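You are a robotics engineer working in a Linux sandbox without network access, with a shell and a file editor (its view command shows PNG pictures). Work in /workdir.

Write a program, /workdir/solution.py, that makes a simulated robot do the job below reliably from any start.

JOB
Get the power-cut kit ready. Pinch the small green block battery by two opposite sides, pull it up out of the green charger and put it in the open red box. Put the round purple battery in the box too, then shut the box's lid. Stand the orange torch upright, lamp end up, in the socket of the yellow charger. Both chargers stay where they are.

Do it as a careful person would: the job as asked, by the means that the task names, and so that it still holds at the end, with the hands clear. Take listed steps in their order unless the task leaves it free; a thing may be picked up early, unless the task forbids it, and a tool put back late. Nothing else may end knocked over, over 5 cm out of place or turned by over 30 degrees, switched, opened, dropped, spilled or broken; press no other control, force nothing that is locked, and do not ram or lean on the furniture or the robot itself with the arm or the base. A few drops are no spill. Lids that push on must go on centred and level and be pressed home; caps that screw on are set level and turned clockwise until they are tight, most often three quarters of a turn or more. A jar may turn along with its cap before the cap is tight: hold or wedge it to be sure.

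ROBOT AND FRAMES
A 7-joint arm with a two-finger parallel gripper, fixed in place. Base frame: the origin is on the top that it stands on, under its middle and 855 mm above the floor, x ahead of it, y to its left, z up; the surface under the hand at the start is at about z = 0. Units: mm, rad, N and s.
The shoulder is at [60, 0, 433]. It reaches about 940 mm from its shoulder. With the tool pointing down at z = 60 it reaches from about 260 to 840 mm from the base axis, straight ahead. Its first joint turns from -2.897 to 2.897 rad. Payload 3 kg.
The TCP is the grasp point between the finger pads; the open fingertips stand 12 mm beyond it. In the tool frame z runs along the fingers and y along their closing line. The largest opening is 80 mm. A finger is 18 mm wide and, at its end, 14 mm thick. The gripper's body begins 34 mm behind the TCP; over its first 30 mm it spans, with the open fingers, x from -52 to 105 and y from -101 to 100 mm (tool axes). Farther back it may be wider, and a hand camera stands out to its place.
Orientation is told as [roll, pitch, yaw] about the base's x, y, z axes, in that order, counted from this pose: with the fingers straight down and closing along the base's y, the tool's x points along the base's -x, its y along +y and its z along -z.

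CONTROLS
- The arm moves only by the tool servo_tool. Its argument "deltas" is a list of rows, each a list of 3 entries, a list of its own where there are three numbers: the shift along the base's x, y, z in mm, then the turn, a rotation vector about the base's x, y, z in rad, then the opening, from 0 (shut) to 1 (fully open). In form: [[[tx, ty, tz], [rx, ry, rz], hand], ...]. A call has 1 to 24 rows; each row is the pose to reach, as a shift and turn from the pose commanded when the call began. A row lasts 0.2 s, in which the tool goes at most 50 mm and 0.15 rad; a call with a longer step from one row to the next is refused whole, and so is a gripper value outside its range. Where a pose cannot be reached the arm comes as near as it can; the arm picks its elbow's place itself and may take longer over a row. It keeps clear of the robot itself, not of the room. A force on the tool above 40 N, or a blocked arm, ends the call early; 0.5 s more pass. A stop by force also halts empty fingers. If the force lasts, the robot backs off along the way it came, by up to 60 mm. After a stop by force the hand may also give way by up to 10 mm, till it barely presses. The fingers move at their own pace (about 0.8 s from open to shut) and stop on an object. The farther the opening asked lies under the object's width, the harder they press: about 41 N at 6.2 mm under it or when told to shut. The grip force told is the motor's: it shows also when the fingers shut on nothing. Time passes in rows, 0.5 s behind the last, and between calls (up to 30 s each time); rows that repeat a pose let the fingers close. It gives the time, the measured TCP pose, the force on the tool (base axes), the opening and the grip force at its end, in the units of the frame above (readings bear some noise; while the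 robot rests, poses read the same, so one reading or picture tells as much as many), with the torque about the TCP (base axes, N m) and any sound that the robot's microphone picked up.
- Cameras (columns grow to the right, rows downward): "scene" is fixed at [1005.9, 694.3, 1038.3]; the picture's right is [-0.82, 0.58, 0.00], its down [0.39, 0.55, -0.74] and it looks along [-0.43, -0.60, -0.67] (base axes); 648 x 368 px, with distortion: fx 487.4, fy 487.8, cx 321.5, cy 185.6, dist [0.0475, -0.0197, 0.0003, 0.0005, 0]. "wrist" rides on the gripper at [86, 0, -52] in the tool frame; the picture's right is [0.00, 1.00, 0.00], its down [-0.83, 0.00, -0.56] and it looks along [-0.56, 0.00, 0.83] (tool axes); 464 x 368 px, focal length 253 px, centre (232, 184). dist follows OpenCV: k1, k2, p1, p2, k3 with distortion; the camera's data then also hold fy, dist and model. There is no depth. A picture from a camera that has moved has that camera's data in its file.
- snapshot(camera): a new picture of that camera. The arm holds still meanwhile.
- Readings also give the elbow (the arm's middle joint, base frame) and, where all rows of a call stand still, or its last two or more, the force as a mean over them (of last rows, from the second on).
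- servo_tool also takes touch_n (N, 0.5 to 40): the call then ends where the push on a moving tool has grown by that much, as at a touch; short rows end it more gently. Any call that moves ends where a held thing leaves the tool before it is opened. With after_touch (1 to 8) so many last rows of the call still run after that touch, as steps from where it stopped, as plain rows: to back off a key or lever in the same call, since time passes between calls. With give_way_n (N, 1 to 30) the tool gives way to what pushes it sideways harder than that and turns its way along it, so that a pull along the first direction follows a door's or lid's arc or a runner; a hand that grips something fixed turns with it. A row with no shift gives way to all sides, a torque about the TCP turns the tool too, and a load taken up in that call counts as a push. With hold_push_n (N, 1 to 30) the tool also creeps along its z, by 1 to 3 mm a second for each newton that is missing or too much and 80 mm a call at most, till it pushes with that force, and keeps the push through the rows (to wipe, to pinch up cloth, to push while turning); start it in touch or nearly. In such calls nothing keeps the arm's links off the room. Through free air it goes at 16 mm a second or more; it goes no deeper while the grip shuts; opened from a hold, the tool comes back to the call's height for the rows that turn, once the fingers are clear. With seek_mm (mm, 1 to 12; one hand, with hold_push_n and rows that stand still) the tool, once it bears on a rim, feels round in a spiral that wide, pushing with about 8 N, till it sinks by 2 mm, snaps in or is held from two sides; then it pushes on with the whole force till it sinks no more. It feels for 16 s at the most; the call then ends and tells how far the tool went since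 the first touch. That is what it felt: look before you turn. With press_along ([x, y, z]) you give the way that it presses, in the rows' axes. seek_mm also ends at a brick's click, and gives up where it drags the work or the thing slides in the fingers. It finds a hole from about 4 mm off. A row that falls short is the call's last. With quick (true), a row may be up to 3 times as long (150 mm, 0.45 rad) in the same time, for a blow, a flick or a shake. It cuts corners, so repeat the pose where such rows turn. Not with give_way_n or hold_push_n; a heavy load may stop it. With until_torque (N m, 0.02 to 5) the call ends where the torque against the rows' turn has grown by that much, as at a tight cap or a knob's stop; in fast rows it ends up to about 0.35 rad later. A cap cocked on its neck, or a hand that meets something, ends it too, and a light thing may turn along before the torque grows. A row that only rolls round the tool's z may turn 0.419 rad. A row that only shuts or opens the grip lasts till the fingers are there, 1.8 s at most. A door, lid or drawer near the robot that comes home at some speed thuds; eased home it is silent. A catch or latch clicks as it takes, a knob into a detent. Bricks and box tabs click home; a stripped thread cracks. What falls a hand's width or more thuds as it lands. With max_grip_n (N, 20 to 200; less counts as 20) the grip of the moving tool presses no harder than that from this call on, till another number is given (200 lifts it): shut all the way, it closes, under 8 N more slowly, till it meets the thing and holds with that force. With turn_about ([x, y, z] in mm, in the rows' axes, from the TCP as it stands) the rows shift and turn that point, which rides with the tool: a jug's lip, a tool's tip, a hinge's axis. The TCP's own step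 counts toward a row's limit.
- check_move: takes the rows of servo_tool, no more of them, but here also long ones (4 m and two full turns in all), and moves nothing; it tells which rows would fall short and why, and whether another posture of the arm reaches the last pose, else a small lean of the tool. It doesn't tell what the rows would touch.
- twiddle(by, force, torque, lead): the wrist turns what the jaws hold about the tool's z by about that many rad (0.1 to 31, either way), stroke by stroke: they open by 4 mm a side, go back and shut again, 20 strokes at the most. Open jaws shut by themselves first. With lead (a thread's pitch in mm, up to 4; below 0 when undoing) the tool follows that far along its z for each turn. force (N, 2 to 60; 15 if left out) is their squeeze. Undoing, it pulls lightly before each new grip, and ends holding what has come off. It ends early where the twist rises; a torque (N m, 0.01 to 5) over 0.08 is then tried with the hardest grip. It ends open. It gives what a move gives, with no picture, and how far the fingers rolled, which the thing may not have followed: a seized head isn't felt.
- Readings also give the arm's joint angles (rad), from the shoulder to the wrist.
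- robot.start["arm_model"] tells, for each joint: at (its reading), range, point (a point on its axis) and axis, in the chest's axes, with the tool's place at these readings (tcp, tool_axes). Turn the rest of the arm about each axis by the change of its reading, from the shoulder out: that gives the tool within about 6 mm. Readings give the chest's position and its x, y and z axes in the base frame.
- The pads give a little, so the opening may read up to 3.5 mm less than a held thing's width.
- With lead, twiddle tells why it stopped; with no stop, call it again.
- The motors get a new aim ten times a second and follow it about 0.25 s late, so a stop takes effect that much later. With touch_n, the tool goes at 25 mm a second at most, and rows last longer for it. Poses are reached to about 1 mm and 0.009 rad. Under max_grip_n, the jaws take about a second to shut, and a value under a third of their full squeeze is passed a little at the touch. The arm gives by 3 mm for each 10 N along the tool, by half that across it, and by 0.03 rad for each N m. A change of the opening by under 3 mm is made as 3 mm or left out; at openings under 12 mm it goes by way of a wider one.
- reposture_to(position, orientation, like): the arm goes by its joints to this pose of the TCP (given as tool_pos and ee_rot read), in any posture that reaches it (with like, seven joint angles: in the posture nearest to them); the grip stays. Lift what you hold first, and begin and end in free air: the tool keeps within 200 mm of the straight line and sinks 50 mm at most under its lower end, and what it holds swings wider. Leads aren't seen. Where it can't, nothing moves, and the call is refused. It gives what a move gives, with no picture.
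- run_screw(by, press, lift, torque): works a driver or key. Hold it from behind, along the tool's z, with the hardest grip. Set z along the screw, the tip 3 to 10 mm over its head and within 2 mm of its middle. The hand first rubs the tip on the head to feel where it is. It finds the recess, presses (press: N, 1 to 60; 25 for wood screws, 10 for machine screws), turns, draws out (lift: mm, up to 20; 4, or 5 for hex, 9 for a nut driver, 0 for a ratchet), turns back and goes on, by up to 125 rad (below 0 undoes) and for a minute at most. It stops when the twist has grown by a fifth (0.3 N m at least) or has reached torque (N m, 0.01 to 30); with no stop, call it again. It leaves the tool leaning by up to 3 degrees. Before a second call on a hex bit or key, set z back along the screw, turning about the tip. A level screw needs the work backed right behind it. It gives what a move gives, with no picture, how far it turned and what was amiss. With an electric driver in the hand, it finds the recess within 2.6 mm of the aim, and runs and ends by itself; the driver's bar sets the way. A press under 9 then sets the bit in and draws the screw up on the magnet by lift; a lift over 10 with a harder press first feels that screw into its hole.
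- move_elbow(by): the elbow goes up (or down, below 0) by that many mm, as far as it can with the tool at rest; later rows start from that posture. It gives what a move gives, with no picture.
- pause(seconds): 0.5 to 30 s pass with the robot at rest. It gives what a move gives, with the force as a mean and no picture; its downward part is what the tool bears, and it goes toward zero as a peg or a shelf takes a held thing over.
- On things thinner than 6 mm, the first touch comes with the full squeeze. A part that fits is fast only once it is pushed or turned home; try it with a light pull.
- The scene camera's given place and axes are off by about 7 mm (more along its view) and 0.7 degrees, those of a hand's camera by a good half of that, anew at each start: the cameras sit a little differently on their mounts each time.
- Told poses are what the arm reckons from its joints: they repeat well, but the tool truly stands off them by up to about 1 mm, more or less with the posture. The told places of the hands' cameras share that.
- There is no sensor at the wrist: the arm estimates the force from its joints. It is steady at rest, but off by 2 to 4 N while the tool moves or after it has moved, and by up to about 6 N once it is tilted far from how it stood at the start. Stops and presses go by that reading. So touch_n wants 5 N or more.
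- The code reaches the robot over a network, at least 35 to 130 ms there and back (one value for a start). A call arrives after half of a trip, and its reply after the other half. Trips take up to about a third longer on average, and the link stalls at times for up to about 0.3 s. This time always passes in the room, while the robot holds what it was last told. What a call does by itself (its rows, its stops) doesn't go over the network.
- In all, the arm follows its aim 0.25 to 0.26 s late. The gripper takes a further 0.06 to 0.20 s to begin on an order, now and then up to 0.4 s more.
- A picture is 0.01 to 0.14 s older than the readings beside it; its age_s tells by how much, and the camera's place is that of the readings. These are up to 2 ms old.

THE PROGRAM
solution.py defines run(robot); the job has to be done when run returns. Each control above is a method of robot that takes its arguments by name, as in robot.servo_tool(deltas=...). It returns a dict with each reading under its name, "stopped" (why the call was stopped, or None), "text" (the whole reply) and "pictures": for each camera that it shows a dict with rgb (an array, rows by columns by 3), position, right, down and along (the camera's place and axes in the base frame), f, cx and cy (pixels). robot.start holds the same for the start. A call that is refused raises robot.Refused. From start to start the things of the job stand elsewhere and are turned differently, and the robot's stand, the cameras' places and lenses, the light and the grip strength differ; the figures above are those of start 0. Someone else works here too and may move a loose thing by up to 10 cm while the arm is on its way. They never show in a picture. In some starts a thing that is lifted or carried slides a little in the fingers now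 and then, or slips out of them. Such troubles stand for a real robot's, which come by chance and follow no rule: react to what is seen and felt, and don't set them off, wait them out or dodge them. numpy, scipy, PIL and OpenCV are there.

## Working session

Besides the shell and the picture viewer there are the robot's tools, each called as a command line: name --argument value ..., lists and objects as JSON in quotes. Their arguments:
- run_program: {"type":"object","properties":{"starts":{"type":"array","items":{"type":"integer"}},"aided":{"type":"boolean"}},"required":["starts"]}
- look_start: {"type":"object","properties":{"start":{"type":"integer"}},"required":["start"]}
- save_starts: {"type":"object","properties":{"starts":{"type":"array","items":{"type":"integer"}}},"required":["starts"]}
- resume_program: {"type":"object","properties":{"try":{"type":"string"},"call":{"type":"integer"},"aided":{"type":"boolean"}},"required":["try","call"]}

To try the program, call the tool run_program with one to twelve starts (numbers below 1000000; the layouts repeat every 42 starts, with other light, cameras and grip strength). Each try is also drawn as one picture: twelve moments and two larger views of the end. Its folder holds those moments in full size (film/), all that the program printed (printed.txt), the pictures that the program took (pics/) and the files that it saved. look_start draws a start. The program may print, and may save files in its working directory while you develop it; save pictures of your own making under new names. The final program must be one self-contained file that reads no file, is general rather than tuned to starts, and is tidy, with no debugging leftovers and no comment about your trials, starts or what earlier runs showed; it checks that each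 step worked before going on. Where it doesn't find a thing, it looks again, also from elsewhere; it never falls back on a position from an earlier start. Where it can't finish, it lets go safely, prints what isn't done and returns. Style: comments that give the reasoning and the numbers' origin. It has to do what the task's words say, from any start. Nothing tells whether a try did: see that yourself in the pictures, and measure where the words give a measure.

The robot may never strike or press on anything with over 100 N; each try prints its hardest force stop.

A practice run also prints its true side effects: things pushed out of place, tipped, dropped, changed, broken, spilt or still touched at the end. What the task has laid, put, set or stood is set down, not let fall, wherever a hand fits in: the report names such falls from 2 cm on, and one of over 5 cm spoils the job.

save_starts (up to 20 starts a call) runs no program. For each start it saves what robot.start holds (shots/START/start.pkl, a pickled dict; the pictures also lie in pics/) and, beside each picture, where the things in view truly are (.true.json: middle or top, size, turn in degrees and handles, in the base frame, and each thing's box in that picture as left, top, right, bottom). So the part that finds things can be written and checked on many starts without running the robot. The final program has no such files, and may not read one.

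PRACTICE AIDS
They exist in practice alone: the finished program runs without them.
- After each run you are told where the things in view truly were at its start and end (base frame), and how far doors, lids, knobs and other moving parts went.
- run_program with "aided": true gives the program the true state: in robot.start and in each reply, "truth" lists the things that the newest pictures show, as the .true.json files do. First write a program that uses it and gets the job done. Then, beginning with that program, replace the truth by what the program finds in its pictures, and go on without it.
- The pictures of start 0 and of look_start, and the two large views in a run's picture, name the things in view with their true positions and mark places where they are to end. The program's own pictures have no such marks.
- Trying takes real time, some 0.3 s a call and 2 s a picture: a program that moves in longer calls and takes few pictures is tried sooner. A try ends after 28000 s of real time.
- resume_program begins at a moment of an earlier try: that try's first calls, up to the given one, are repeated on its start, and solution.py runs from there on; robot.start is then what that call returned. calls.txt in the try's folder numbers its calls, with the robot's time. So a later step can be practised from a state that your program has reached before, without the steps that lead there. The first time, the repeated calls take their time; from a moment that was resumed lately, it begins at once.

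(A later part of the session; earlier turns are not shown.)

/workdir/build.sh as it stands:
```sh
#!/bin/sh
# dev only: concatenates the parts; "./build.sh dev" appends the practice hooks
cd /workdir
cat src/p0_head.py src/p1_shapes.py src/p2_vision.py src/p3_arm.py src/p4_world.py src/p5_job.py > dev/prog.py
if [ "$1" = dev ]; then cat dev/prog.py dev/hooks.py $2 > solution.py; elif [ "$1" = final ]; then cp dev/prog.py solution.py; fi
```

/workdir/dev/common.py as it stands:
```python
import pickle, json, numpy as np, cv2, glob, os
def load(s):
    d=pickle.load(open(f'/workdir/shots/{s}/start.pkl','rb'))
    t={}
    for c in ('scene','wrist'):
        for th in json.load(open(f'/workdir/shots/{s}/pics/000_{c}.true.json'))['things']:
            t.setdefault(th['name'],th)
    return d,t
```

```bash
cd /workdir; ./build.sh; cat dev/fake.py; cd dev; export OMP_NUM_THREADS=1; (python fake.py 30 v > /tmp/f30.txt 2>&1 & python fake.py 8 v > /tmp/f8.txt 2>&1; wait); wc /tmp/f30.txt /tmp/f8.txt
```

```text
"""Geometry-only stand-in for the robot: tests the planner and job logic on all layouts."""
import sys,time,io,contextlib
import prog as P
from prog import *
from common import load
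r=np.radians
class FView:
    def __init__(s,cam,pose,mount,doubt): s.cam,s.pose,s.mount,s.doubt=cam,pose,mount,doubt
class Fake:
    class Refused(Exception): pass
    def __init__(s,start,seed=None,verbose=False):
        d,t=load(start);s.verbose=verbose
        g=t['charged spare battery'];y=t['torch charger cradle'];T=t['orange torch'];D=t['torch battery'];B=t['lunch box']
        yaw=r(g['yaw'])+PI
        s.T={'green':Thing(STANCES['green'][0],*g['centre'][:2],yaw,doubt=0),'yellow':Thing(STANCES['yellow'][0],*y['top'][:2],yaw,doubt=0),
          'torch':Thing(TORCH_UP,*T['centre'][:2],0,doubt=0),'cell':Thing(STANCES['cell'][0],*D['centre'][:2],r(D['yaw'])+PI/2,doubt=0),
          'box':Thing(STANCES['box'][0],*B['centre'][:2],r(B['yaw']),doubt=0),'block':Thing(BLOCK_UP,*g['centre'][:2],yaw,13,doubt=0)}
        s.room=Thing(ROOM,*g['centre'][:2],yaw,doubt=0)
        s.q=np.array(d['joint angles'],float);s.pose=np.r_[d['tool_pos'],d['ee_rot']];s.w=80.;s.held=None;s.t=0;s.n=0;s.pics=0
        s.hits=set();s.rng=np.random.default_rng(seed);s.events=[]
        s.start=s.reply()
    def free(s,name,th):
        p=local(th.place,s.room.x,s.room.y,s.room.yaw)[:2]
        m=90 if name=='box' else 35
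        if (p<TABLE_LOW+m).any() or (p>TABLE_HIGH-m).any(): return False
        pts=np.vstack(th.parts()+th.covers()+[th.at([[0,0,20]])])
        sol=[x for n,o in s.T.items() if n!=name for x in o.solids()]+s.room.solids()+STAND[1:]
        if min((gaps(x,pts,0)+x.margin).min() for x in sol)<6: return False
        for n,o in s.T.items():
            if n!=name:
                if min((gaps(x,np.vstack(o.parts()+o.covers()),0)+x.margin).min() for x in th.solids())<6: return False
        inbox=lambda b,p:(np.abs(local(p,b.x,b.y,b.yaw)[:2])<[105,69]).all()
        if name=='box': return not any(inbox(th,o.place) for n,o in s.T.items() if n!='box')
        return not inbox(s.T['box'],th.place)
    def shove(s,name,dist=100,stance=None,around=None,turn_by=0.5):
        o=s.T.get(name)
        for _ in range(300):
            p=(o.place if around is None else around)+heading(s.rng.uniform(0,7))*s.rng.uniform(.3,1)*dist
            st=stance or o.stance
            th=Thing(st,*p[:2],((o.yaw if o else 0)+s.rng.uniform(-turn_by,turn_by))*bool(st.turns),doubt=0)
            if s.free(name,th): s.T[name]=th;s.events.append(f'{name}->{st.name} {np.round(p[:2])} {np.degrees(th.yaw):.0f}');return True
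    def reply(s,**k):
        return dict(tool_pos=s.pose[:3].copy(),ee_rot=wrap(s.pose[3:]),gripper_width=s.w,wrist_force=[0,0,0],clock=s.t,**{'joint angles':s.q.copy(),'stopped':None,**k})
    def snapshot(s,camera): s.pics+=1;s.n+=1;return s.reply()
    def check(s):
        o,a=link_frames(s.q);L=ARM_BALLS[:,0].astype(int);c=o[L]+(a[L]@ARM_BALLS[:,1:4,None])[...,0]
        for x in [x for t in s.T.values() for x in t.solids()]+s.room.solids()+STAND:
            g=gaps(x,c,ARM_BALLS[:,4])+x.margin
            if g.min()<-3 and s.n>1: s.hits.add((x.name,int(L[g.argmin()]),s.n))
        if (s.q<JOINTS_LOW-.1).any() or (s.q>JOINTS_HIGH+.1).any(): s.hits.add(('limit',s.n))
    def floor(s,name,p):
        b=s.T['box'];y=s.T['yellow']
        if name=='torch' and np.linalg.norm(p[:2]-y.place[:2])<4: return 13.
        return 4.5 if (np.abs(local(p,b.x,b.y,b.yaw)[:2])<[105,69]).all() else 0.
    def on_row(s): return None
    def reposture_to(s,position,orientation,like):
        s.n+=1;s.pose=np.r_[position,s.pose[3:]+wrap(np.array(orientation)-s.pose[3:])];q1=reach(np.array(like),s.pose,4)[0];s.t+=.7+np.abs(q1-s.q).max()/.55;s.sw=getattr(s,'sw',0)+1
        for q in np.linspace(s.q,q1,7):
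            s.q=q;s.check();s.dev=max(getattr(s,'dev',0),np.linalg.norm(link_frames(q)[0][7]-s.pose[:3]))
        if s.verbose: print('   swivel',np.round(s.q,1))
        return s.reply()
    def servo_tool(s,deltas,touch_n=None):
        assert 1<=len(deltas)<=24;s.n+=1;s.t+=.7
        p0=s.pose.copy();R0=tool_axes(p0);k={}
        for sh,rv,h in deltas:
            R=Rotation.from_rotvec(rv).as_matrix()@R0
            e=Rotation.from_matrix(R*[-1,1,-1]).as_euler('xyz');new=np.r_[p0[:3]+sh,s.pose[3:]+wrap(e-s.pose[3:])]
            assert np.linalg.norm(new[:3]-s.pose[:3])<=50 and Rotation.from_matrix(R@tool_axes(s.pose).T).magnitude()<=.15 and 0<=h<=1
            stop=False
            if s.held and s.held.name=='torch': s.risk=getattr(s,'risk',0)+np.linalg.norm((new-s.pose)[:3])*np.array([1,s.held.foot(new)[2]>52])
            if s.held:
                th=s.held.thing(new);pen=s.floor(s.held.name,th.origin)-s.held.foot(new)[2]
                if pen>0 and touch_n: new[2]+=pen;stop=True
                elif pen>1: s.hits.add(('load in floor',s.n))
            b=s.T['box'];lp=local(new[:3],b.x,b.y,b.yaw)
            if s.w<5 and abs(lp[0])<105 and b.stance.name!='down' and 20<lp[1]<60 and 150<lp[2]<190 and local(s.pose[:3],b.x,b.y,b.yaw)[1]>lp[1]:
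                s.T['box']=Thing(STANCES['box'][1],b.x,b.y,b.yaw,doubt=0)
            if touch_n and b.stance.name=='down' and abs(lp[0])<60 and abs(lp[1])<69 and lp[2]<87: new[2]=87;stop=True;k['heard']='click';s.shut=True
            if not s.held and abs(s.w-50)<1 and 25<lp[2]<40 and abs(lp[0])<130 and abs(lp[1])<90 and (np.abs(local(s.pose[:3],b.x,b.y,b.yaw)[:2])<(lim:=np.array([92,56])-33*np.abs(np.round([np.sin(new[5]-b.yaw),np.cos(new[5]-b.yaw)])))+.5).all():
                d=turn(2,b.yaw)@np.r_[np.sign(lp[:2])*np.maximum(np.abs(lp[:2])-lim,0),0]
                for n in('box','block','cell'):
                    o=s.T.get(n)
                    if o and (n=='box' or o.floor==4.5): s.T[n]=Thing(o.stance,*(o.place+d)[:2],o.yaw,o.floor,0)
                s.drag=getattr(s,'drag',0)+d
            q,ok=trace(s.q,np.array([[s.pose,new]]),30);s.q=q[0,-1];s.pose=new;s.t+=.2
            if not ok.all(): s.hits.add(('unreached',s.n))
            s.check()
            if stop: k['stopped']='the force on the tool changed by as much as was asked';break
            ev=s.on_row()
            if ev: k['stopped']=ev;break
        h=deltas[-1][2]*80
        if s.held and h>s.w:
            th=s.held.thing(s.pose);ac=th.axes@s.held.stance.axes[0];st=s.held.stance
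            if s.held.name=='torch' and th.axes[2,2]>.97: st=TORCH_UP
            c=th.origin-placed(st.shift,0,0,np.arctan2(ac[1],ac[0]))
            s.T[s.held.name]=Thing(st,*c[:2],np.arctan2(ac[1],ac[0])*bool(st.turns),s.floor(s.held.name,th.origin),doubt=0);s.held=None
        if not s.held:
            s.w=h
            if h==0:
                for n in('block','cell','torch'):
                    th=s.T.get(n)
                    for g,gy,al in [(g,y,a) for g in (th.stance.grips if th else ()) for y,_,pp,a in g.options if abs(pp-s.pose[4])<.05]:
                        if np.linalg.norm(th.at(al*heading(gy))[:2]-s.pose[:2])<5 and s.pose[2]<th.floor+g.top+6 and abs(wrap(th.yaw+gy-s.pose[5]))<.14:
                            s.held=Load(n,th,s.pose,g);s.w=g.width;del s.T[n];break
        if s.verbose: print('  ',s.n,np.round(s.pose[:3]),np.round(s.pose[3:],2),np.round(s.q,1),s.w,k)
        return s.reply(**k)
def take(w,camera,reply=None):
    if reply is None: w.robot.snapshot(camera)
    return FView(camera,w.robot.pose.copy(),w.mounts[camera],w.doubts[camera])
def search(w,view,name,known):
    th=w.robot.T.get(name)
    if th is None or (name=='block' and th.floor==13): return None
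    if name in('block','cell') and th.floor==4.5 and w.robot.T['box'].stance.name=='down': return None
    if view.cam=='wrist':
        c=(np.vstack(th.parts()).mean(0)+45*UP*(name=='torch' and th.stance is TORCH_UP)-view.pose[:3])@tool_axes(view.pose)-CAMERA;c=turn(1,CAMERA_TILT)@c
        if c[2]<10 or abs(c[0])>.75*c[2] or abs(c[1])>.9*c[2]: return None
    return Thing(th.stance,th.x,th.y,th.yaw,th.floor,view.doubt+1)
def calw(w,view,seen):
    for n in CHARGERS:
        if n in seen: w.sightings.append((view,n,0,0))
    w.doubts['wrist']=max(1.5,10-2*len(w.sightings))
def cals(w,view,seen): w.doubts['scene']=8. if w.doubts['wrist']<7 else 28.
def ml(load,view,pose):
    h=FAKE[0].held
    if load.stance is not TORCH_UP or (UP@tool_axes(pose))@load.up<.9: return
    if h:
        load.axes,load.origin=h.axes,h.origin
        if load.stance is TORCH_UP: load.up=load.axes[:,2]
    load.sunk=np.linalg.norm(load.origin-load.taken[1])
FAKE=[None];FView.hide=lambda v,p:None
FView.belies=lambda v,t:not any(o.shape.colour==t.shape.colour and np.linalg.norm(o.place-t.place)<t.doubt+20 for o in FAKE[0].T.values()) and v.cam=='scene'
World.take,World.search,World.calibrate_wrist,World.calibrate_scene,Load.measure=take,search,calw,cals,ml
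def worst(pl,post):
    c=ball_centres(pl.balls,post);out=[]
    for x in pl.solids:
        g=gaps(x,c,pl.balls[:,4])
        if x.name in pl.touching: g[...,len(ARM_BALLS):]=99
        if x.name==pl.target: g[...,pl.balls[:,0]==7]=99
        i=np.unravel_index(g.argmin(),g.shape);out.append((g.min(),x.name,np.round(pl.balls[i[-1]]).astype(int).tolist(),i[0]))
    return min(out)
_mr=Job.make_room
def make_room(job,nw):
    for pl in nw.planners if DIAG else ():
        a=pl.arm;post,ok=pl.traced;ways=pl.ways.repeat(9,0)
        room=np.min([g.min(1) for g in pl.room(post,True,pl.solids).values()]+[np.full(len(post),99)],0);lee=np.minimum(post-JOINTS_LOW,JOINTS_HIGH-post).min(1)
        sys.stderr.write(f'from {np.round(a.pose,1)} q {np.round(a.joints,1)} target {pl.target} load {a.load and a.load.name}\n')
        for k in np.argsort(-np.minimum(room,100*lee.min(1))+100*~ok)[:DIAG]:
            w=worst(pl,post[k]);sys.stderr.write(f'   {np.round(ways[k,-1],1)} sw{k%9} ok{ok[k]} lee{lee[k].min():.2f}@{lee[k].argmin()+1} gap {w[0]:.0f} {w[1:3]}\n')
    job.dn=getattr(job,'dn',0)+1
    if DIAG and job.dn>=int(__import__('os').environ.get('DN',1)): raise SystemExit
    _mr(job,nw)
DIAG=int(__import__('os').environ.get('DIAG',0))
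Job.make_room=make_room
_sa=Job.set_aside
def sa(job,nw=None): job.robot.events.append('aside:'+job.arm.load.name);_sa(job,nw)
Job.set_aside=sa
_db=Job.draw_box
def db(job,side): job.robot.events.append(f'draw{np.round(side[:2])}');_db(job,side)
Job.draw_box=db
np.set_printoptions(suppress=True,linewidth=200)
def trial(f,label):
    t0=time.time();out=io.StringIO();FAKE[0]=f
    if f.verbose: P.run(f)
    else:
        with contextlib.redirect_stdout(out): P.run(f)
    L=out.getvalue().strip().split('\n');u=list(dict.fromkeys(L))
    good=all(n in f.T for n in('block','cell','torch')) and f.T['block'].floor==4.5==f.T['cell'].floor and f.T['torch'].floor==13 and getattr(f,'shut',0)
    print(label,'OK ' if good else 'BAD',f'{f.t:.0f}s {f.n}c {f.pics}p sw{getattr(f,"sw",0)} dev{getattr(f,"dev",0):.0f} cpu{time.time()-t0:.0f} {np.round(getattr(f,"risk",0))}',sorted(f.hits,key=str)[:5] or '',f.events or '',' | '.join(x.split(': ',1)[-1].replace('the arm finds no free way','NOWAY').replace('the ','')[-50:] for x in u if x!='Done.'),flush=True)
    return good
if __name__=='__main__':
    ss=[int(a) for a in sys.argv[1:] if a!='v'] or range(42)
    for s in ss:
        try: trial(Fake(s,verbose='v' in sys.argv),s)
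        except SystemExit: print('^',s,flush=True)
   95  1731  8381 /tmp/f30.txt
   86  1499  7492 /tmp/f8.txt
  181  3230 15873 total
```

```bash
cd /workdir; awk '$1>=44 && $1<=56' /tmp/f8.txt; grep -v '^  ' /tmp/f8.txt; echo; sed -n 22,72p /tmp/f30.txt
```

```text
   44 [428.  55. 169.] [ 0.    0.59 -1.57] [ 0.5  0.2 -0.5  2.7  1.3  0.7  0.5] 36.0 {}
   47 [428.  55. 169.] [ 0.    0.59 -1.57] [ 0.5  0.2 -0.5  2.7  1.3  0.7  0.5] 50.0 {}
   48 [421.  24.  75.] [0.   0.   0.35] [ 0.2  0.5  0.1  2.7  0.8 -0.1 -0.9] 50.0 {}
   49 [421.  24.  34.] [ 0.   -0.    0.35] [ 0.   0.7  0.2  2.6  0.7 -0.2 -0.9] 50.0 {}
   50 [372.   6.  34.] [ 0.   -0.    0.35] [-0.2  0.7  0.3  2.7  0.7 -0.3 -0.9] 50.0 {}
   51 [379.   9.  34.] [ 0.   -0.    0.35] [-0.2  0.7  0.3  2.7  0.7 -0.3 -0.9] 50.0 {}
   52 [379.   9.  75.] [ 0.   -0.    0.35] [-0.1  0.5  0.3  2.8  0.7 -0.2 -0.9] 50.0 {}
   53 [506.  84. 323.] [0.   0.59 1.05] [ 1.1  0.2 -0.8  2.2 -0.3  1.3 -0.6] 50.0 {}
   56 [506.  84. 323.] [0.   0.59 1.05] [ 1.1  0.2 -0.8  2.2 -0.3  1.3 -0.6] 80.0 {}
the round battery in the box: the arm finds no free way
Done.
8 OK  199s 131c 48p sw4 dev147 cpu28 [423. 276.] [('unreached', 53)] ['draw[-0. -1.]'] 

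   swivel [ 0.3  1.1 -0.7  1.4  0.4  1.5 -0.4]
   39 [589. -12. 220.] [ 0.   0.6 -0.9] [ 0.5  0.7 -0.8  1.9  0.8  1.4  0.2] 17 {}
   40 [569.  87. 332.] [ 0.    0.51 -1.79] [ 1.1  0.  -1.   2.4  0.8  0.8  1.3] 17 {}
   41 [414.  14. 112.] [ 0.    0.45 -2.3 ] [ 1.   0.5 -0.8  2.7  2.1  0.7  0.6] 17 {}
   44 [414.  14. 112.] [ 0.    0.45 -2.3 ] [ 1.   0.5 -0.8  2.7  2.1  0.7  0.6] 17 {}
   45 [414.  14.  45.] [ 0.    0.45 -2.3 ] [ 0.9  0.8 -0.7  2.6  2.2  0.8  0.5] 17 {'stopped': 'the force on the tool changed by as much as was asked'}
   46 [414.  14.  45.] [ 0.    0.45 -2.3 ] [ 0.9  0.8 -0.7  2.6  2.2  0.8  0.5] 27.0 {}
   47 [414.  14. 113.] [ 0.    0.45 -2.3 ] [ 1.   0.5 -0.8  2.7  2.1  0.7  0.6] 27.0 {}
   48 [416.  19. 175.] [ 0.    0.25 -2.09] [ 1.1  0.2 -0.9  2.8  1.4  0.3  1. ] 27.0 {}
   51 [416.  19. 175.] [ 0.    0.25 -2.09] [ 1.1  0.2 -0.9  2.8  1.4  0.3  1. ] 50.0 {}
   52 [416.  19. 225.] [ 0.    0.25 -2.09] [ 0.9 -0.2 -0.9  2.9  0.3  0.2  1.8] 50.0 {}
   53 [ 662. -140.  225.] [ 0.    0.3  -1.03] [ 0.4  0.8 -0.8  1.7  0.8  1.2  0.3] 50.0 {}
   54 [ 662. -140.   66.] [ 0.    0.3  -1.03] [ 0.3  1.1 -0.6  1.6  0.9  1.1  0.2] 50.0 {}
   57 [ 662. -140.   66.] [ 0.    0.3  -1.03] [ 0.3  1.1 -0.6  1.6  0.9  1.1  0.2] 50.0 {}
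   58 [ 654. -127.   17.] [ 0.    0.3  -1.03] [ 0.3  1.2 -0.6  1.6  1.   1.   0.2] 50.0 {}
   59 [ 654. -127.   17.] [ 0.    0.3  -1.03] [ 0.3  1.2 -0.6  1.6  1.   1.   0.2] 32 {}
   60 [ 654. -127.   51.] [ 0.    0.3  -1.03] [ 0.3  1.1 -0.6  1.6  1.   1.   0.2] 32 {}
the round battery in the box: the arm finds no free way
   63 [661. -45.  36.] [ 0.    0.3  -1.05] [ 0.4  1.1 -0.6  1.7  1.   1.   0.3] 32 {}
   66 [661. -45.  36.] [ 0.    0.3  -1.05] [ 0.4  1.1 -0.6  1.7  1.   1.   0.3] 32 {}
   67 [661. -45.  18.] [ 0.    0.3  -1.05] [ 0.4  1.1 -0.6  1.6  1.   1.   0.3] 32 {'stopped': 'the force on the tool changed by as much as was asked'}
   68 [661. -45.  18.] [ 0.    0.3  -1.05] [ 0.4  1.1 -0.6  1.6  1.   1.   0.3] 42.0 {}
   69 [661. -45.  86.] [ 0.    0.3  -1.05] [ 0.4  1.  -0.6  1.7  1.   1.   0.3] 42.0 {}
   72 [528.  -4. 315.] [0.   0.59 0.  ] [ 0.7  0.4 -0.8  2.   0.2  1.5 -0.2] 42.0 {}
   75 [528.  -4. 315.] [0.   0.59 0.  ] [ 0.7  0.4 -0.8  2.   0.2  1.5 -0.2] 46.0 {}
   76 [668. -58.  66.] [ 0.    0.3  -1.05] [ 0.4  1.  -0.6  1.7  1.   1.   0.3] 46.0 {}
   79 [668. -58.  66.] [ 0.    0.3  -1.05] [ 0.4  1.  -0.6  1.7  1.   1.   0.3] 46.0 {}
   80 [661. -45.  17.] [ 0.    0.3  -1.05] [ 0.4  1.1 -0.6  1.6  1.   1.   0.3] 46.0 {}
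   81 [661. -45.  17.] [ 0.    0.3  -1.05] [ 0.4  1.1 -0.6  1.6  1.   1.   0.3] 32 {}
   82 [661. -45.  51.] [ 0.    0.3  -1.05] [ 0.4  1.  -0.6  1.7  1.   1.   0.3] 32 {}
   85 [661. -45. 210.] [ 0.    0.3  -1.05] [ 0.5  0.7 -0.8  1.8  0.8  1.1  0.4] 32 {}
   86 [573. -46. 210.] [ 0.    0.28 -0.07] [ 0.7  0.5 -0.8  2.1  0.4  1.  -0.3] 32 {}
   87 [484. -47. 210.] [0.   0.27 0.91] [ 0.9  0.2 -0.9  2.5 -0.1  0.6 -0.9] 32 {}
   88 [396. -47. 210.] [0.   0.25 1.88] [ 0.8 -0.2 -1.1  2.9 -1.1  0.4 -1.1] 32 {}
   89 [396. -47.  70.] [0.   0.25 1.88] [ 0.7  0.7 -0.7  2.8 -0.7 -0.3 -1.1] 32 {}
   92 [396. -47.  70.] [0.   0.25 1.88] [ 0.7  0.7 -0.7  2.8 -0.7 -0.3 -1.1] 32 {}
   93 [396. -47.  23.] [0.   0.25 1.88] [ 0.6  0.9 -0.6  2.7 -0.6 -0.4 -1.1] 32 {'stopped': 'the force on the tool changed by as much as was asked'}
   94 [396. -47.  23.] [0.   0.25 1.88] [ 0.6  0.9 -0.6  2.7 -0.6 -0.4 -1.1] 42.0 {}
   95 [396. -47.  91.] [0.   0.25 1.88] [ 0.7  0.6 -0.8  2.8 -0.7 -0.2 -1.2] 42.0 {}
   96 [398.  30. 143.] [-0.    0.9   1.57] [ 1.5  0.7 -1.   2.7 -0.3  0.6 -0.7] 42.0 {}
   99 [485.  38. 315.] [0.   0.59 1.57] [ 2.1  0.3 -1.9  2.5 -0.4  0.9 -1. ] 42.0 {}
   102 [485.  38. 315.] [0.   0.59 1.57] [ 2.1  0.3 -1.9  2.5 -0.4  0.9 -1. ] 0.0 {}
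   103 [561.  88. 289.] [0.   0.29 1.19] [ 1.3  0.4 -1.1  2.2  0.1  0.9 -1. ] 0.0 {}
   104 [600.  13. 214.] [0.   0.   0.84] [ 0.9  0.5 -0.8  2.2  0.6  0.7 -1.2] 0.0 {}
   105 [577. -24. 204.] [0.   0.   0.84] [ 0.8  0.5 -0.8  2.3  0.6  0.6 -1.3] 0.0 {}
   108 [577. -24. 156.] [0.   0.   0.84] [ 0.7  0.6 -0.7  2.3  0.8  0.5 -1.4] 0.0 {}
   109 [406.  13. 118.] [0.   0.   0.84] [ 0.8  0.4 -0.5  2.7  1.2  0.2 -1.7] 0.0 {}
   110 [406.  13. 168.] [0.   0.   0.84] [ 1.1  0.2 -0.9  2.8  0.7  0.2 -1.3] 0.0 {}
   111 [444.  46. 292.] [0.   0.59 1.05] [ 1.9  0.4 -1.6  2.5 -0.1  1.1 -0.8] 0.0 {}
   114 [484. 104. 252.] [0.   0.29 0.78] [ 1.6  0.3 -1.3  2.4  0.2  0.9 -0.7] 0.0 {}
   115 [397.  56. 126.] [0.   0.   0.52] [ 1.   0.4 -0.5  2.7  1.2  0.2 -1.2] 0.0 {}
```

```bash
cd /workdir; cp -r src src_v6; ./build.sh dev
```

```text
(no output)
```

run_program --starts '[28,37,40,0,5,7,10,21]' --aided true

```text
start 28: the program ran to its end; ended at 186 s after 116 calls; force stops 1, the hardest at 40 N; side effects: none; picture: runs/018_start28/film.png
truly, at the start (base frame, mm): charged spare battery middle [600.0, -220.0, 38.0], turned 180.0 degrees; lunch box middle [453.0, 3.0, 22.0], turned -74.0 degrees; torch battery middle [636.0, -114.0, 16.0], turned -97.0 degrees; second lunch box lid middle [561.0, 33.0, 110.0], turned to 105.0 degrees (shut 0.0, open 105.0); orange torch middle [808.0, 111.0, 86.0], turned 158.0 degrees; torch charger cradle top [840.0, -220.0, 13.0], turned 180.0 degrees
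truly, at the end (base frame, mm): lunch box middle [454.0, 3.0, 22.0], turned -74.0 degrees; second lunch box lid middle [452.0, 3.0, 67.0], turned to -0.0 degrees (shut 0.0, open 105.0); orange torch middle [840.0, -218.0, 99.0], turned -142.0 degrees; torch charger cradle top [840.0, -220.0, 13.0], turned 180.0 degrees; spares cabinet tape drawer middle [456.0, -293.0, 375.0], slid to 0.0 (shut 0.0, open 120.0); spares cabinet bulbs drawer middle [569.0, -293.0, 375.0], slid to 0.0 (shut 0.0, open 120.0); spares cabinet hooks drawer middle [456.0, -293.0, 443.0], slid to 0.0 (shut 0.0, open 120.0); spares cabinet washers drawer middle [343.0, -293.0, 375.0], slid to 0.0 (shut 0.0, open 120.0); spares cabinet plugs drawer middle [569.0, -293.0, 443.0], slid to 0.0 (shut 0.0, open 120.0); spares cabinet found keys drawer middle [343.0, -293.0, 443.0], slid to 0.0 (shut 0.0, open 120.0); battery charger middle [600.0, -203.0, 17.0], turned 180.0 degrees; spares cabinet knobs drawer middle [456.0, -293.0, 511.0], slid to -0.0 (shut 0.0, open 120.0); spares cabinet glides drawer middle [569.0, -293.0, 511.0], slid to 0.0 (shut 0.0, open 120.0); spares cabinet valve caps drawer middle [343.0, -293.0, 511.0], slid to 0.0 (shut 0.0, open 120.0); spares cabinet odd bits drawer middle [230.0, -293.0, 375.0], slid to 0.0 (shut 0.0, open 120.0); battery charger plug middle [520.0, -388.0, 125.0], turned 180.0 degrees
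truly, parts that move: second lunch box lid turns from 0 (shut) to 105 (open) degrees: 105 at the start, -0 to 105 on the way, -0 at the end; spares cabinet bulbs drawer slides from 0 (shut) to 120 (open) mm: 0 at the start, 0 to 0 on the way, 0 at the end; spares cabinet tape drawer slides from 0 (shut) to 120 (open) mm: 0 at the start, 0 to 0 on the way, 0 at the end; spares cabinet plugs drawer slides from 0 (shut) to 120 (open) mm: 0 at the start, 0 to 0 on the way, 0 at the end; spares cabinet hooks drawer slides from 0 (shut) to 120 (open) mm: 0 at the start, 0 to 0 on the way, 0 at the end; spares cabinet glides drawer slides from 0 (shut) to 120 (open) mm: 0 at the start, 0 to 0 on the way, 0 at the end; spares cabinet pen cells drawer slides from 0 (shut) to 120 (open) mm: 0 at the start, 0 to 0 on the way, 0 at the end; spares cabinet washers drawer slides from 0 (shut) to 120 (open) mm: 0 at the start, 0 to 0 on the way, 0 at the end
Done.
cpu 25

start 37: the program ran to its end; ended at 236 s after 139 calls; force stops 0; side effects: none; picture: runs/018_start37/film.png
truly, at the start (base frame, mm): charged spare battery middle [550.0, -220.0, 38.0], turned 180.0 degrees; lunch box middle [495.0, 26.0, 22.0], turned -12.0 degrees; torch battery middle [676.0, -99.0, 16.0], turned -26.0 degrees; second lunch box lid middle [518.0, 135.0, 110.0], turned to 105.0 degrees (shut 0.0, open 105.0); orange torch middle [576.0, -104.0, 86.0], turned -88.0 degrees; torch charger cradle top [790.0, -220.0, 13.0], turned 180.0 degrees
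truly, at the end (base frame, mm): lunch box middle [495.0, 26.0, 22.0], turned -12.0 degrees; second lunch box lid middle [495.0, 24.0, 67.0], turned to -0.0 degrees (shut 0.0, open 105.0); orange torch middle [790.0, -220.0, 99.0], turned -178.0 degrees; torch charger cradle top [790.0, -220.0, 13.0], turned 180.0 degrees; spares cabinet bulbs drawer middle [519.0, -293.0, 375.0], slid to 0.0 (shut 0.0, open 120.0); spares cabinet plugs drawer middle [519.0, -293.0, 443.0], slid to 0.0 (shut 0.0, open 120.0); battery charger middle [550.0, -203.0, 17.0], turned 180.0 degrees; spares cabinet hooks drawer middle [406.0, -293.0, 443.0], slid to 0.0 (shut 0.0, open 120.0); spares cabinet glides drawer middle [519.0, -293.0, 511.0], slid to 0.0 (shut 0.0, open 120.0); spares cabinet knobs drawer middle [406.0, -293.0, 511.0], slid to -0.0 (shut 0.0, open 120.0); spares cabinet found keys drawer middle [293.0, -293.0, 443.0], slid to 0.0 (shut 0.0, open 120.0); spares cabinet pen cells drawer middle [519.0, -293.0, 579.0], slid to 0.0 (shut 0.0, open 120.0); battery charger plug middle [470.0, -388.0, 125.0], turned 180.0 degrees; torch charger middle [790.0, -203.0, 17.0], turned 180.0 degrees; battery charger cord middle [498.0, -332.0, 22.0]; spares cabinet torch cells drawer middle [406.0, -293.0, 579.0], slid to 0.0 (shut 0.0, open 120.0)
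truly, parts that move: second lunch box lid turns from 0 (shut) to 105 (open) degrees: 105 at the start, -0 to 105 on the way, -0 at the end; spares cabinet bulbs drawer slides from 0 (shut) to 120 (open) mm: 0 at the start, 0 to 0 on the way, 0 at the end; spares cabinet plugs drawer slides from 0 (shut) to 120 (open) mm: 0 at the start, 0 to 0 on the way, 0 at the end; spares cabinet hooks drawer slides from 0 (shut) to 120 (open) mm: 0 at the start, 0 to 0 on the way, 0 at the end; spares cabinet glides drawer slides from 0 (shut) to 120 (open) mm: 0 at the start, 0 to 0 on the way, 0 at the end; spares cabinet found keys drawer slides from 0 (shut) to 120 (open) mm: 0 at the start, 0 to 0 on the way, 0 at the end; spares cabinet knobs drawer slides from 0 (shut) to 120 (open) mm: -0 at the start, -0 to -0 on the way, -0 at the end; spares cabinet pen cells drawer slides from 0 (shut) to 120 (open) mm: 0 at the start, 0 to 0 on the way, 0 at the end
the block battery in the box: the arm finds no free way
the round battery in the box: the cell lies elsewhere than planned
Done.
cpu 36

start 40: the program ran to its end; ended at 185 s after 116 calls; force stops 1, the hardest at 40 N; side effects: none; picture: runs/018_start40/film.png
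truly, at the start (base frame, mm): charged spare battery middle [550.0, -220.0, 38.0], turned 180.0 degrees; lunch box middle [402.0, 27.0, 22.0], turned 15.0 degrees; torch battery middle [717.0, -108.0, 16.0], turned -7.0 degrees; second lunch box lid middle [373.0, 135.0, 110.0], turned to 105.0 degrees (shut 0.0, open 105.0); orange torch middle [752.0, 11.0, 86.0], turned 14.0 degrees; torch charger cradle top [790.0, -220.0, 13.0], turned 180.0 degrees
truly, at the end (base frame, mm): lunch box middle [402.0, 27.0, 22.0], turned 15.0 degrees; second lunch box lid middle [403.0, 24.0, 67.0], turned to -0.0 degrees (shut 0.0, open 105.0); orange torch middle [792.0, -219.0, 99.0], turned -31.0 degrees; torch charger cradle top [791.0, -220.0, 13.0], turned -180.0 degrees; spares cabinet tape drawer middle [406.0, -293.0, 375.0], slid to 0.0 (shut 0.0, open 120.0); spares cabinet bulbs drawer middle [519.0, -293.0, 375.0], slid to 0.0 (shut 0.0, open 120.0); spares cabinet hooks drawer middle [406.0, -293.0, 443.0], slid to 0.0 (shut 0.0, open 120.0); spares cabinet washers drawer middle [293.0, -293.0, 375.0], slid to 0.0 (shut 0.0, open 120.0); spares cabinet plugs drawer middle [519.0, -293.0, 443.0], slid to 0.0 (shut 0.0, open 120.0); battery charger middle [550.0, -203.0, 17.0], turned 180.0 degrees; spares cabinet found keys drawer middle [293.0, -293.0, 443.0], slid to 0.0 (shut 0.0, open 120.0); spares cabinet knobs drawer middle [406.0, -293.0, 511.0], slid to -0.0 (shut 0.0, open 120.0); spares cabinet glides drawer middle [519.0, -293.0, 511.0], slid to 0.0 (shut 0.0, open 120.0); spares cabinet valve caps drawer middle [293.0, -293.0, 511.0], slid to 0.0 (shut 0.0, open 120.0); spares cabinet odd bits drawer middle [180.0, -293.0, 375.0], slid to 0.0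 (shut 0.0, open 120.0); spares cabinet torch cells drawer middle [406.0, -293.0, 579.0], slid to 0.0 (shut 0.0, open 120.0)
truly, parts that move: second lunch box lid turns from 0 (shut) to 105 (open) degrees: 105 at the start, -0 to 105 on the way, -0 at the end; spares cabinet bulbs drawer slides from 0 (shut) to 120 (open) mm: 0 at the start, 0 to 0 on the way, 0 at the end; spares cabinet tape drawer slides from 0 (shut) to 120 (open) mm: 0 at the start, 0 to 0 on the way, 0 at the end; spares cabinet plugs drawer slides from 0 (shut) to 120 (open) mm: 0 at the start, 0 to 0 on the way, 0 at the end; spares cabinet hooks drawer slides from 0 (shut) to 120 (open) mm: 0 at the start, 0 to 0 on the way, 0 at the end; spares cabinet glides drawer slides from 0 (shut) to 120 (open) mm: 0 at the start, 0 to 0 on the way, 0 at the end; spares cabinet washers drawer slides from 0 (shut) to 120 (open) mm: 0 at the start, 0 to 0 on the way, 0 at the end; spares cabinet found keys drawer slides from 0 (shut) to 120 (open) mm: 0 at the start, 0 to 0 on the way, 0 at the end
the round battery in the box: the cell lies elsewhere than planned
Done.
cpu 27

start 0: the program ran to its end; ended at 300 s after 195 calls; force stops 0; side effects: none; picture: runs/018_start0/film.png
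truly, at the start (base frame, mm): charged spare battery middle [550.0, -220.0, 38.0], turned 180.0 degrees; lunch box middle [468.0, 2.0, 22.0], turned 55.0 degrees; torch battery middle [698.0, -68.0, 16.0], turned -61.0 degrees; second lunch box lid middle [377.0, 67.0, 110.0], turned to 105.0 degrees (shut 0.0, open 105.0); orange torch middle [678.0, -161.0, 86.0], turned -91.0 degrees; torch charger cradle top [790.0, -220.0, 13.0], turned 180.0 degrees; spares cabinet bulbs drawer middle [519.0, -293.0, 375.0], slid to 0.0 (shut 0.0, open 120.0); spares cabinet plugs drawer middle [519.0, -293.0, 443.0], slid to 0.0 (shut 0.0, open 120.0); spares cabinet glides drawer middle [519.0, -293.0, 511.0], slid to 0.0 (shut 0.0, open 120.0); spares cabinet pen cells drawer middle [519.0, -293.0, 579.0], slid to 0.0 (shut 0.0, open 120.0); spares cabinet washers drawer middle [293.0, -293.0, 375.0], slid to 0.0 (shut 0.0, open 120.0); spares cabinet found keys drawer middle [293.0, -293.0, 443.0], slid to 0.0 (shut 0.0, open 120.0); spares cabinet torch cells drawer middle [406.0, -293.0, 579.0], slid to 0.0 (shut 0.0, open 120.0); spares cabinet valve caps drawer middle [293.0, -293.0, 511.0], slid to 0.0 (shut 0.0, open 120.0); spares cabinet flat cells drawer middle [293.0, -293.0, 579.0], slid to 0.0 (shut 0.0, open 120.0); battery charger middle [550.0, -203.0, 17.0], turned 180.0 degrees
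truly, at the end (base frame, mm): lunch box middle [468.0, 2.0, 22.0], turned 55.0 degrees; second lunch box lid middle [470.0, 0.0, 67.0], turned to -0.0 degrees (shut 0.0, open 105.0); orange torch middle [791.0, -220.0, 99.0], turned 174.0 degrees; torch charger cradle top [791.0, -220.0, 13.0], turned -180.0 degrees; spares cabinet plugs drawer middle [519.0, -293.0, 443.0], slid to 0.0 (shut 0.0, open 120.0); spares cabinet hooks drawer middle [406.0, -293.0, 443.0], slid to 0.0 (shut 0.0, open 120.0); battery charger middle [550.0, -203.0, 17.0], turned -180.0 degrees; spares cabinet glides drawer middle [519.0, -293.0, 511.0], slid to 0.0 (shut 0.0, open 120.0); spares cabinet knobs drawer middle [406.0, -293.0, 511.0], slid to -0.0 (shut 0.0, open 120.0); spares cabinet found keys drawer middle [293.0, -293.0, 443.0], slid to 0.0 (shut 0.0, open 120.0); battery charger plug middle [470.0, -388.0, 125.0], turned 180.0 degrees; spares cabinet pen cells drawer middle [519.0, -293.0, 579.0], slid to 0.0 (shut 0.0, open 120.0); spares cabinet valve caps drawer middle [293.0, -293.0, 511.0], slid to 0.0 (shut 0.0, open 120.0); spares cabinet torch cells drawer middle [406.0, -293.0, 579.0], slid to 0.0 (shut 0.0, open 120.0); battery charger cord middle [498.0, -332.0, 22.0]; spares cabinet odd bits drawer middle [180.0, -293.0, 375.0], slid to 0.0 (shut 0.0, open 120.0)
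truly, parts that move: second lunch box lid turns from 0 (shut) to 105 (open) degrees: 105 at the start, -0 to 105 on the way, -0 at the end; spares cabinet bulbs drawer slides from 0 (shut) to 120 (open) mm: 0 at the start, 0 to 0 on the way, 0 at the end; spares cabinet plugs drawer slides from 0 (shut) to 120 (open) mm: 0 at the start, 0 to 0 on the way, 0 at the end; spares cabinet glides drawer slides from 0 (shut) to 120 (open) mm: 0 at the start, 0 to 0 on the way, 0 at the end; spares cabinet pen cells drawer slides from 0 (shut) to 120 (open) mm: 0 at the start, 0 to 0 on the way, 0 at the end; spares cabinet washers drawer slides from 0 (shut) to 120 (open) mm: 0 at the start, 0 to 0 on the way, 0 at the end; spares cabinet found keys drawer slides from 0 (shut) to 120 (open) mm: 0 at the start, 0 to 0 on the way, 0 at the end; spares cabinet torch cells drawer slides from 0 (shut) to 120 (open) mm: 0 at the start, 0 to 0 on the way, 0 at the end
the block battery in the box: the arm finds no free way
the torch in its charger: the torch has slipped out of the fingers
the torch in its charger: the torch lay on its side and has to be taken anew
Done.
cpu 39

start 5: the program ran to its end; ended at 581 s after 381 calls; force stops 0; side effects: none; picture: runs/018_start5/film.png
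truly, at the start (base frame, mm): charged spare battery middle [600.0, -220.0, 38.0], turned 180.0 degrees; lunch box middle [524.0, 34.0, 22.0], turned -71.0 degrees; torch battery middle [747.0, 2.0, 16.0], turned -94.0 degrees; second lunch box lid middle [630.0, 70.0, 110.0], turned to 105.0 degrees (shut 0.0, open 105.0); orange torch middle [909.0, 3.0, 86.0], turned 168.0 degrees; torch charger cradle top [840.0, -220.0, 13.0], turned 180.0 degrees
truly, at the end (base frame, mm): charged spare battery middle [444.0, -124.0, 25.0], turned -60.0 degrees; lunch box middle [524.0, 34.0, 22.0], turned -71.0 degrees; torch battery middle [747.0, 2.0, 16.0], turned -94.0 degrees; second lunch box lid middle [630.0, 70.0, 110.0], turned to 105.0 degrees (shut 0.0, open 105.0); orange torch middle [909.0, 3.0, 86.0], turned 168.0 degrees; torch charger cradle top [840.0, -220.0, 13.0], turned 180.0 degrees; battery charger middle [598.0, -203.0, 17.0], turned 179.0 degrees; battery charger cord middle [547.0, -332.0, 22.0]; spares cabinet tape drawer middle [456.0, -293.0, 375.0], slid to 0.0 (shut 0.0, open 120.0); spares cabinet washers drawer middle [343.0, -289.0, 375.0], slid to 3.7 (shut 0.0, open 120.0); spares cabinet bulbs drawer middle [569.0, -293.0, 375.0], slid to 0.0 (shut 0.0, open 120.0); spares cabinet odd bits drawer middle [230.0, -293.0, 375.0], slid to 0.0 (shut 0.0, open 120.0); spares cabinet found keys drawer middle [343.0, -293.0, 443.0], slid to 0.0 (shut 0.0, open 120.0); torch charger plug middle [760.0, -388.0, 125.0], turned 180.0 degrees; spares cabinet plugs drawer middle [569.0, -293.0, 443.0], slid to 0.0 (shut 0.0, open 120.0); torch charger cord middle [787.0, -335.0, 22.0]
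truly, parts that move: second lunch box lid turns from 0 (shut) to 105 (open) degrees: 105 at the start, 105 to 105 on the way, 105 at the end; spares cabinet bulbs drawer slides from 0 (shut) to 120 (open) mm: 0 at the start, 0 to 0 on the way, 0 at the end; spares cabinet tape drawer slides from 0 (shut) to 120 (open) mm: 0 at the start, 0 to 0 on the way, 0 at the end; spares cabinet hooks drawer slides from 0 (shut) to 120 (open) mm: 0 at the start, 0 to 0 on the way, 0 at the end; spares cabinet washers drawer slides from 0 (shut) to 120 (open) mm: 0 at the start, 0 to 3.7 on the way, 3.7 at the end; spares cabinet knobs drawer slides from 0 (shut) to 120 (open) mm: -0 at the start, -0 to -0 on the way, -0 at the end; spares cabinet plugs drawer slides from 0 (shut) to 120 (open) mm: 0 at the start, 0 to 0 on the way, 0 at the end; spares cabinet glides drawer slides from 0 (shut) to 120 (open) mm: 0 at the start, 0 to 0 on the way, 0 at the end
the block battery in the box: the arm finds no free way
the block battery in the box: stopped in row 8: the arm was blocked; the commanded pose is now the measured one
the block battery in the box: the arm finds no free way
the block battery in the box: stopped in row 7: the arm was blocked; the commanded pose is now the measured one
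the block battery in the box: stopped in row 2: the arm was blocked (hand on something outside); the commanded pose is now the measured one
the block battery in the box: stopped in row 3: the arm was blocked (hand on something outside); the commanded pose is now the measured one
the block battery in the box: the arm finds no free way
the block battery in the box: the arm finds no free way
the block battery in the box: the block lies elsewhere than planned
the block battery in the box: the arm finds no free way
the block battery in the box: the block lies elsewhere than planned
the block battery in the box: the block lies elsewhere than planned
the block battery in the box: the fingers met something on the way down to the block
the block battery in the box: the fingers met something on the way down to the block
the block battery in the box: the fingers met something on the way down to the block
the block battery in the box: the box stands elsewhere than planned
the block battery in the box: the box stands elsewhere than planned
the block battery in the box: the box stands elsewhere than planned
the block battery in the box: the box stands elsewhere than planned
the block battery in the box: the box stands elsewhere than planned
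the block battery in the box: the box stands elsewhere than planned
the block battery in the box: the box stands elsewhere than planned
the block battery in the box: the box stands elsewhere than planned
the block battery in the box: the box stands elsewhere than planned
Not done: the block battery in the box, the round battery in the box, the lid shut, the torch in its charger, the hand clear
cpu 184

start 7: the program ran to its end; ended at 251 s after 157 calls; force stops 1, the hardest at 40 N; side effects: none; picture: runs/018_start7/film.png
truly, at the start (base frame, mm): charged spare battery middle [550.0, -220.0, 38.0], turned -180.0 degrees; lunch box middle [432.0, -28.0, 22.0], turned -31.0 degrees; torch battery middle [593.0, -43.0, 16.0], turned -3.0 degrees; second lunch box lid middle [490.0, 68.0, 110.0], turned to 105.0 degrees (shut 0.0, open 105.0); orange torch middle [792.0, -45.0, 86.0], turned -1.0 degrees; torch charger cradle top [790.0, -220.0, 13.0], turned -180.0 degrees; spares cabinet bulbs drawer middle [520.0, -293.0, 375.0], slid to 0.0 (shut 0.0, open 120.0); spares cabinet plugs drawer middle [520.0, -293.0, 443.0], slid to 0.0 (shut 0.0, open 120.0); spares cabinet glides drawer middle [520.0, -293.0, 511.0], slid to 0.0 (shut 0.0, open 120.0); spares cabinet tape drawer middle [407.0, -293.0, 375.0], slid to 0.0 (shut 0.0, open 120.0); spares cabinet pen cells drawer middle [520.0, -293.0, 579.0], slid to 0.0 (shut 0.0, open 120.0); torch charger middle [790.0, -203.0, 17.0], turned -180.0 degrees; torch charger plug middle [710.0, -388.0, 125.0], turned -180.0 degrees; spares cabinet hooks drawer middle [407.0, -293.0, 443.0], slid to 0.0 (shut 0.0, open 120.0); battery charger middle [550.0, -203.0, 17.0], turned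 -180.0 degrees; spares cabinet knobs drawer middle [407.0, -293.0, 511.0], slid to -0.0 (shut 0.0, open 120.0)
truly, at the end (base frame, mm): lunch box middle [432.0, -28.0, 22.0], turned -31.0 degrees; second lunch box lid middle [431.0, -30.0, 67.0], turned to -0.0 degrees (shut 0.0, open 105.0); orange torch middle [791.0, -220.0, 99.0], turned -76.0 degrees; torch charger cradle top [790.0, -220.0, 13.0], turned -180.0 degrees; spares cabinet tape drawer middle [407.0, -293.0, 375.0], slid to 0.0 (shut 0.0, open 120.0); spares cabinet hooks drawer middle [407.0, -293.0, 443.0], slid to 0.0 (shut 0.0, open 120.0); spares cabinet washers drawer middle [294.0, -293.0, 375.0], slid to 0.0 (shut 0.0, open 120.0); battery charger middle [550.0, -203.0, 17.0], turned -180.0 degrees; spares cabinet glides drawer middle [520.0, -293.0, 511.0], slid to 0.0 (shut 0.0, open 120.0); spares cabinet knobs drawer middle [407.0, -293.0, 511.0], slid to -0.0 (shut 0.0, open 120.0); spares cabinet found keys drawer middle [294.0, -293.0, 443.0], slid to 0.0 (shut 0.0, open 120.0); spares cabinet valve caps drawer middle [294.0, -293.0, 511.0], slid to 0.0 (shut 0.0, open 120.0); spares cabinet pen cells drawer middle [520.0, -293.0, 579.0], slid to 0.0 (shut 0.0, open 120.0); spares cabinet torch cells drawer middle [407.0, -293.0, 579.0], slid to 0.0 (shut 0.0, open 120.0); spares cabinet odd bits drawer middle [181.0, -293.0, 375.0], slid to 0.0 (shut 0.0, open 120.0); battery charger cord middle [498.0, -332.0, 22.0]
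truly, parts that move: second lunch box lid turns from 0 (shut) to 105 (open) degrees: 105 at the start, -0 to 105 on the way, -0 at the end; spares cabinet bulbs drawer slides from 0 (shut) to 120 (open) mm: 0 at the start, 0 to 0 on the way, 0 at the end; spares cabinet plugs drawer slides from 0 (shut) to 120 (open) mm: 0 at the start, 0 to 0 on the way, 0 at the end; spares cabinet glides drawer slides from 0 (shut) to 120 (open) mm: 0 at the start, 0 to 0 on the way, 0 at the end; spares cabinet tape drawer slides from 0 (shut) to 120 (open) mm: 0 at the start, 0 to 0 on the way, 0 at the end; spares cabinet pen cells drawer slides from 0 (shut) to 120 (open) mm: 0 at the start, 0 to 0 on the way, 0 at the end; spares cabinet hooks drawer slides from 0 (shut) to 120 (open) mm: 0 at the start, 0 to 0 on the way, 0 at the end; spares cabinet knobs drawer slides from 0 (shut) to 120 (open) mm: -0 at the start, -0 to -0 on the way, -0 at the end
the round battery in the box: the arm finds no free way
the round battery in the box: the arm finds no free way
Done.
cpu 42

start 10: the program ran to its end; ended at 287 s after 171 calls; force stops 1, the hardest at 40 N; side effects: none; picture: runs/018_start10/film.png
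truly, at the start (base frame, mm): charged spare battery middle [500.0, -220.0, 38.0], turned 180.0 degrees; lunch box middle [360.0, -12.0, 22.0], turned -19.0 degrees; torch battery middle [609.0, -36.0, 16.0], turned -71.0 degrees; second lunch box lid middle [397.0, 94.0, 110.0], turned to 105.0 degrees (shut 0.0, open 105.0); orange torch middle [665.0, -187.0, 86.0], turned 179.0 degrees; torch charger cradle top [740.0, -220.0, 13.0], turned 180.0 degrees
truly, at the end (base frame, mm): lunch box middle [360.0, -12.0, 22.0], turned -19.0 degrees; second lunch box lid middle [359.0, -14.0, 67.0], turned to -0.0 degrees (shut 0.0, open 105.0); orange torch middle [741.0, -219.0, 99.0], turned 164.0 degrees; torch charger cradle top [740.0, -220.0, 13.0], turned 180.0 degrees; spares cabinet tape drawer middle [356.0, -293.0, 375.0], slid to 0.0 (shut 0.0, open 120.0); spares cabinet bulbs drawer middle [469.0, -293.0, 375.0], slid to 0.0 (shut 0.0, open 120.0); spares cabinet hooks drawer middle [356.0, -293.0, 443.0], slid to 0.0 (shut 0.0, open 120.0); spares cabinet plugs drawer middle [469.0, -293.0, 443.0], slid to 0.0 (shut 0.0, open 120.0); battery charger middle [500.0, -203.0, 17.0], turned 180.0 degrees; spares cabinet found keys drawer middle [243.0, -293.0, 443.0], slid to 0.0 (shut 0.0, open 120.0); spares cabinet knobs drawer middle [356.0, -293.0, 511.0], slid to -0.0 (shut 0.0, open 120.0); spares cabinet glides drawer middle [469.0, -293.0, 511.0], slid to 0.0 (shut 0.0, open 120.0); battery charger plug middle [420.0, -388.0, 125.0], turned 180.0 degrees; battery charger cord middle [448.0, -332.0, 22.0]
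truly, parts that move: second lunch box lid turns from 0 (shut) to 105 (open) degrees: 105 at the start, -0 to 105 on the way, -0 at the end; spares cabinet bulbs drawer slides from 0 (shut) to 120 (open) mm: 0 at the start, 0 to 0 on the way, 0 at the end; spares cabinet plugs drawer slides from 0 (shut) to 120 (open) mm: 0 at the start, 0 to 0 on the way, 0 at the end; spares cabinet tape drawer slides from 0 (shut) to 120 (open) mm: 0 at the start, 0 to 0 on the way, 0 at the end; spares cabinet hooks drawer slides from 0 (shut) to 120 (open) mm: 0 at the start, 0 to 0 on the way, 0 at the end; spares cabinet glides drawer slides from 0 (shut) to 120 (open) mm: 0 at the start, 0 to 0 on the way, 0 at the end; spares cabinet knobs drawer slides from 0 (shut) to 120 (open) mm: -0 at the start, -0 to -0 on the way, -0 at the end; spares cabinet washers drawer slides from 0 (shut) to 120 (open) mm: 0 at the start, 0 to 0 on the way, 0 at the end
the round battery in the box: the cell has slipped out of the fingers
the round battery in the box: the cell has slipped out of the fingers
the round battery in the box: the cell has slipped out of the fingers
Done.
cpu 36

start 21: the program ran to its end; ended at 339 s after 218 calls; force stops 0; side effects: none; picture: runs/018_start21/film.png
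truly, at the start (base frame, mm): charged spare battery middle [550.0, -220.0, 38.0], turned 180.0 degrees; lunch box middle [459.0, -7.0, 22.0], turned 81.0 degrees; torch battery middle [772.0, -39.0, 16.0], turned 145.0 degrees; second lunch box lid middle [348.0, 10.0, 110.0], turned to 105.0 degrees (shut 0.0, open 105.0); orange torch middle [736.0, 70.0, 86.0], turned -96.0 degrees; torch charger cradle top [790.0, -220.0, 13.0], turned 180.0 degrees
truly, at the end (base frame, mm): lunch box middle [460.0, -7.0, 22.0], turned 81.0 degrees; second lunch box lid middle [462.0, -7.0, 67.0], turned to -0.0 degrees (shut 0.0, open 105.0); orange torch middle [791.0, -220.0, 99.0], turned 137.0 degrees; torch charger cradle top [790.0, -221.0, 13.0], turned -180.0 degrees; spares cabinet bulbs drawer middle [519.0, -293.0, 375.0], slid to 0.0 (shut 0.0, open 120.0); spares cabinet plugs drawer middle [519.0, -293.0, 443.0], slid to 0.0 (shut 0.0, open 120.0); spares cabinet hooks drawer middle [406.0, -293.0, 443.0], slid to 0.0 (shut 0.0, open 120.0); battery charger middle [547.0, -202.0, 17.0], turned 178.0 degrees; spares cabinet glides drawer middle [519.0, -293.0, 511.0], slid to 0.0 (shut 0.0, open 120.0); spares cabinet knobs drawer middle [406.0, -293.0, 511.0], slid to -0.0 (shut 0.0, open 120.0); spares cabinet found keys drawer middle [293.0, -293.0, 443.0], slid to 0.0 (shut 0.0, open 120.0); battery charger plug middle [470.0, -388.0, 125.0], turned 180.0 degrees; spares cabinet pen cells drawer middle [519.0, -293.0, 579.0], slid to 0.0 (shut 0.0, open 120.0); spares cabinet valve caps drawer middle [293.0, -293.0, 511.0], slid to 0.0 (shut 0.0, open 120.0); battery charger cord middle [496.0, -332.0, 22.0]; spares cabinet odd bits drawer middle [180.0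, -293.0, 375.0], slid to 0.0 (shut 0.0, open 120.0)
truly, parts that move: second lunch box lid turns from 0 (shut) to 105 (open) degrees: 105 at the start, -0 to 105 on the way, -0 at the end; spares cabinet bulbs drawer slides from 0 (shut) to 120 (open) mm: 0 at the start, 0 to 0 on the way, 0 at the end; spares cabinet tape drawer slides from 0 (shut) to 120 (open) mm: 0 at the start, 0 to 0 on the way, 0 at the end; spares cabinet plugs drawer slides from 0 (shut) to 120 (open) mm: 0 at the start, 0 to 0 on the way, 0 at the end; spares cabinet hooks drawer slides from 0 (shut) to 120 (open) mm: 0 at the start, 0 to 0 on the way, 0 at the end; spares cabinet glides drawer slides from 0 (shut) to 120 (open) mm: 0 at the start, 0 to 0 on the way, 0 at the end; spares cabinet washers drawer slides from 0 (shut) to 120 (open) mm: 0 at the start, 0 to 0 on the way, 0 at the end; spares cabinet found keys drawer slides from 0 (shut) to 120 (open) mm: 0 at the start, 0 to 0 on the way, 0 at the end
the torch in its charger: the torch has slipped out of the fingers
the torch in its charger: the torch lay on its side and has to be taken anew
the torch in its charger: the torch lay on its side and has to be taken anew
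the torch in its charger: the torch lay on its side and has to be taken anew
the torch in its charger: the torch lies elsewhere than planned
Done.
cpu 45
```

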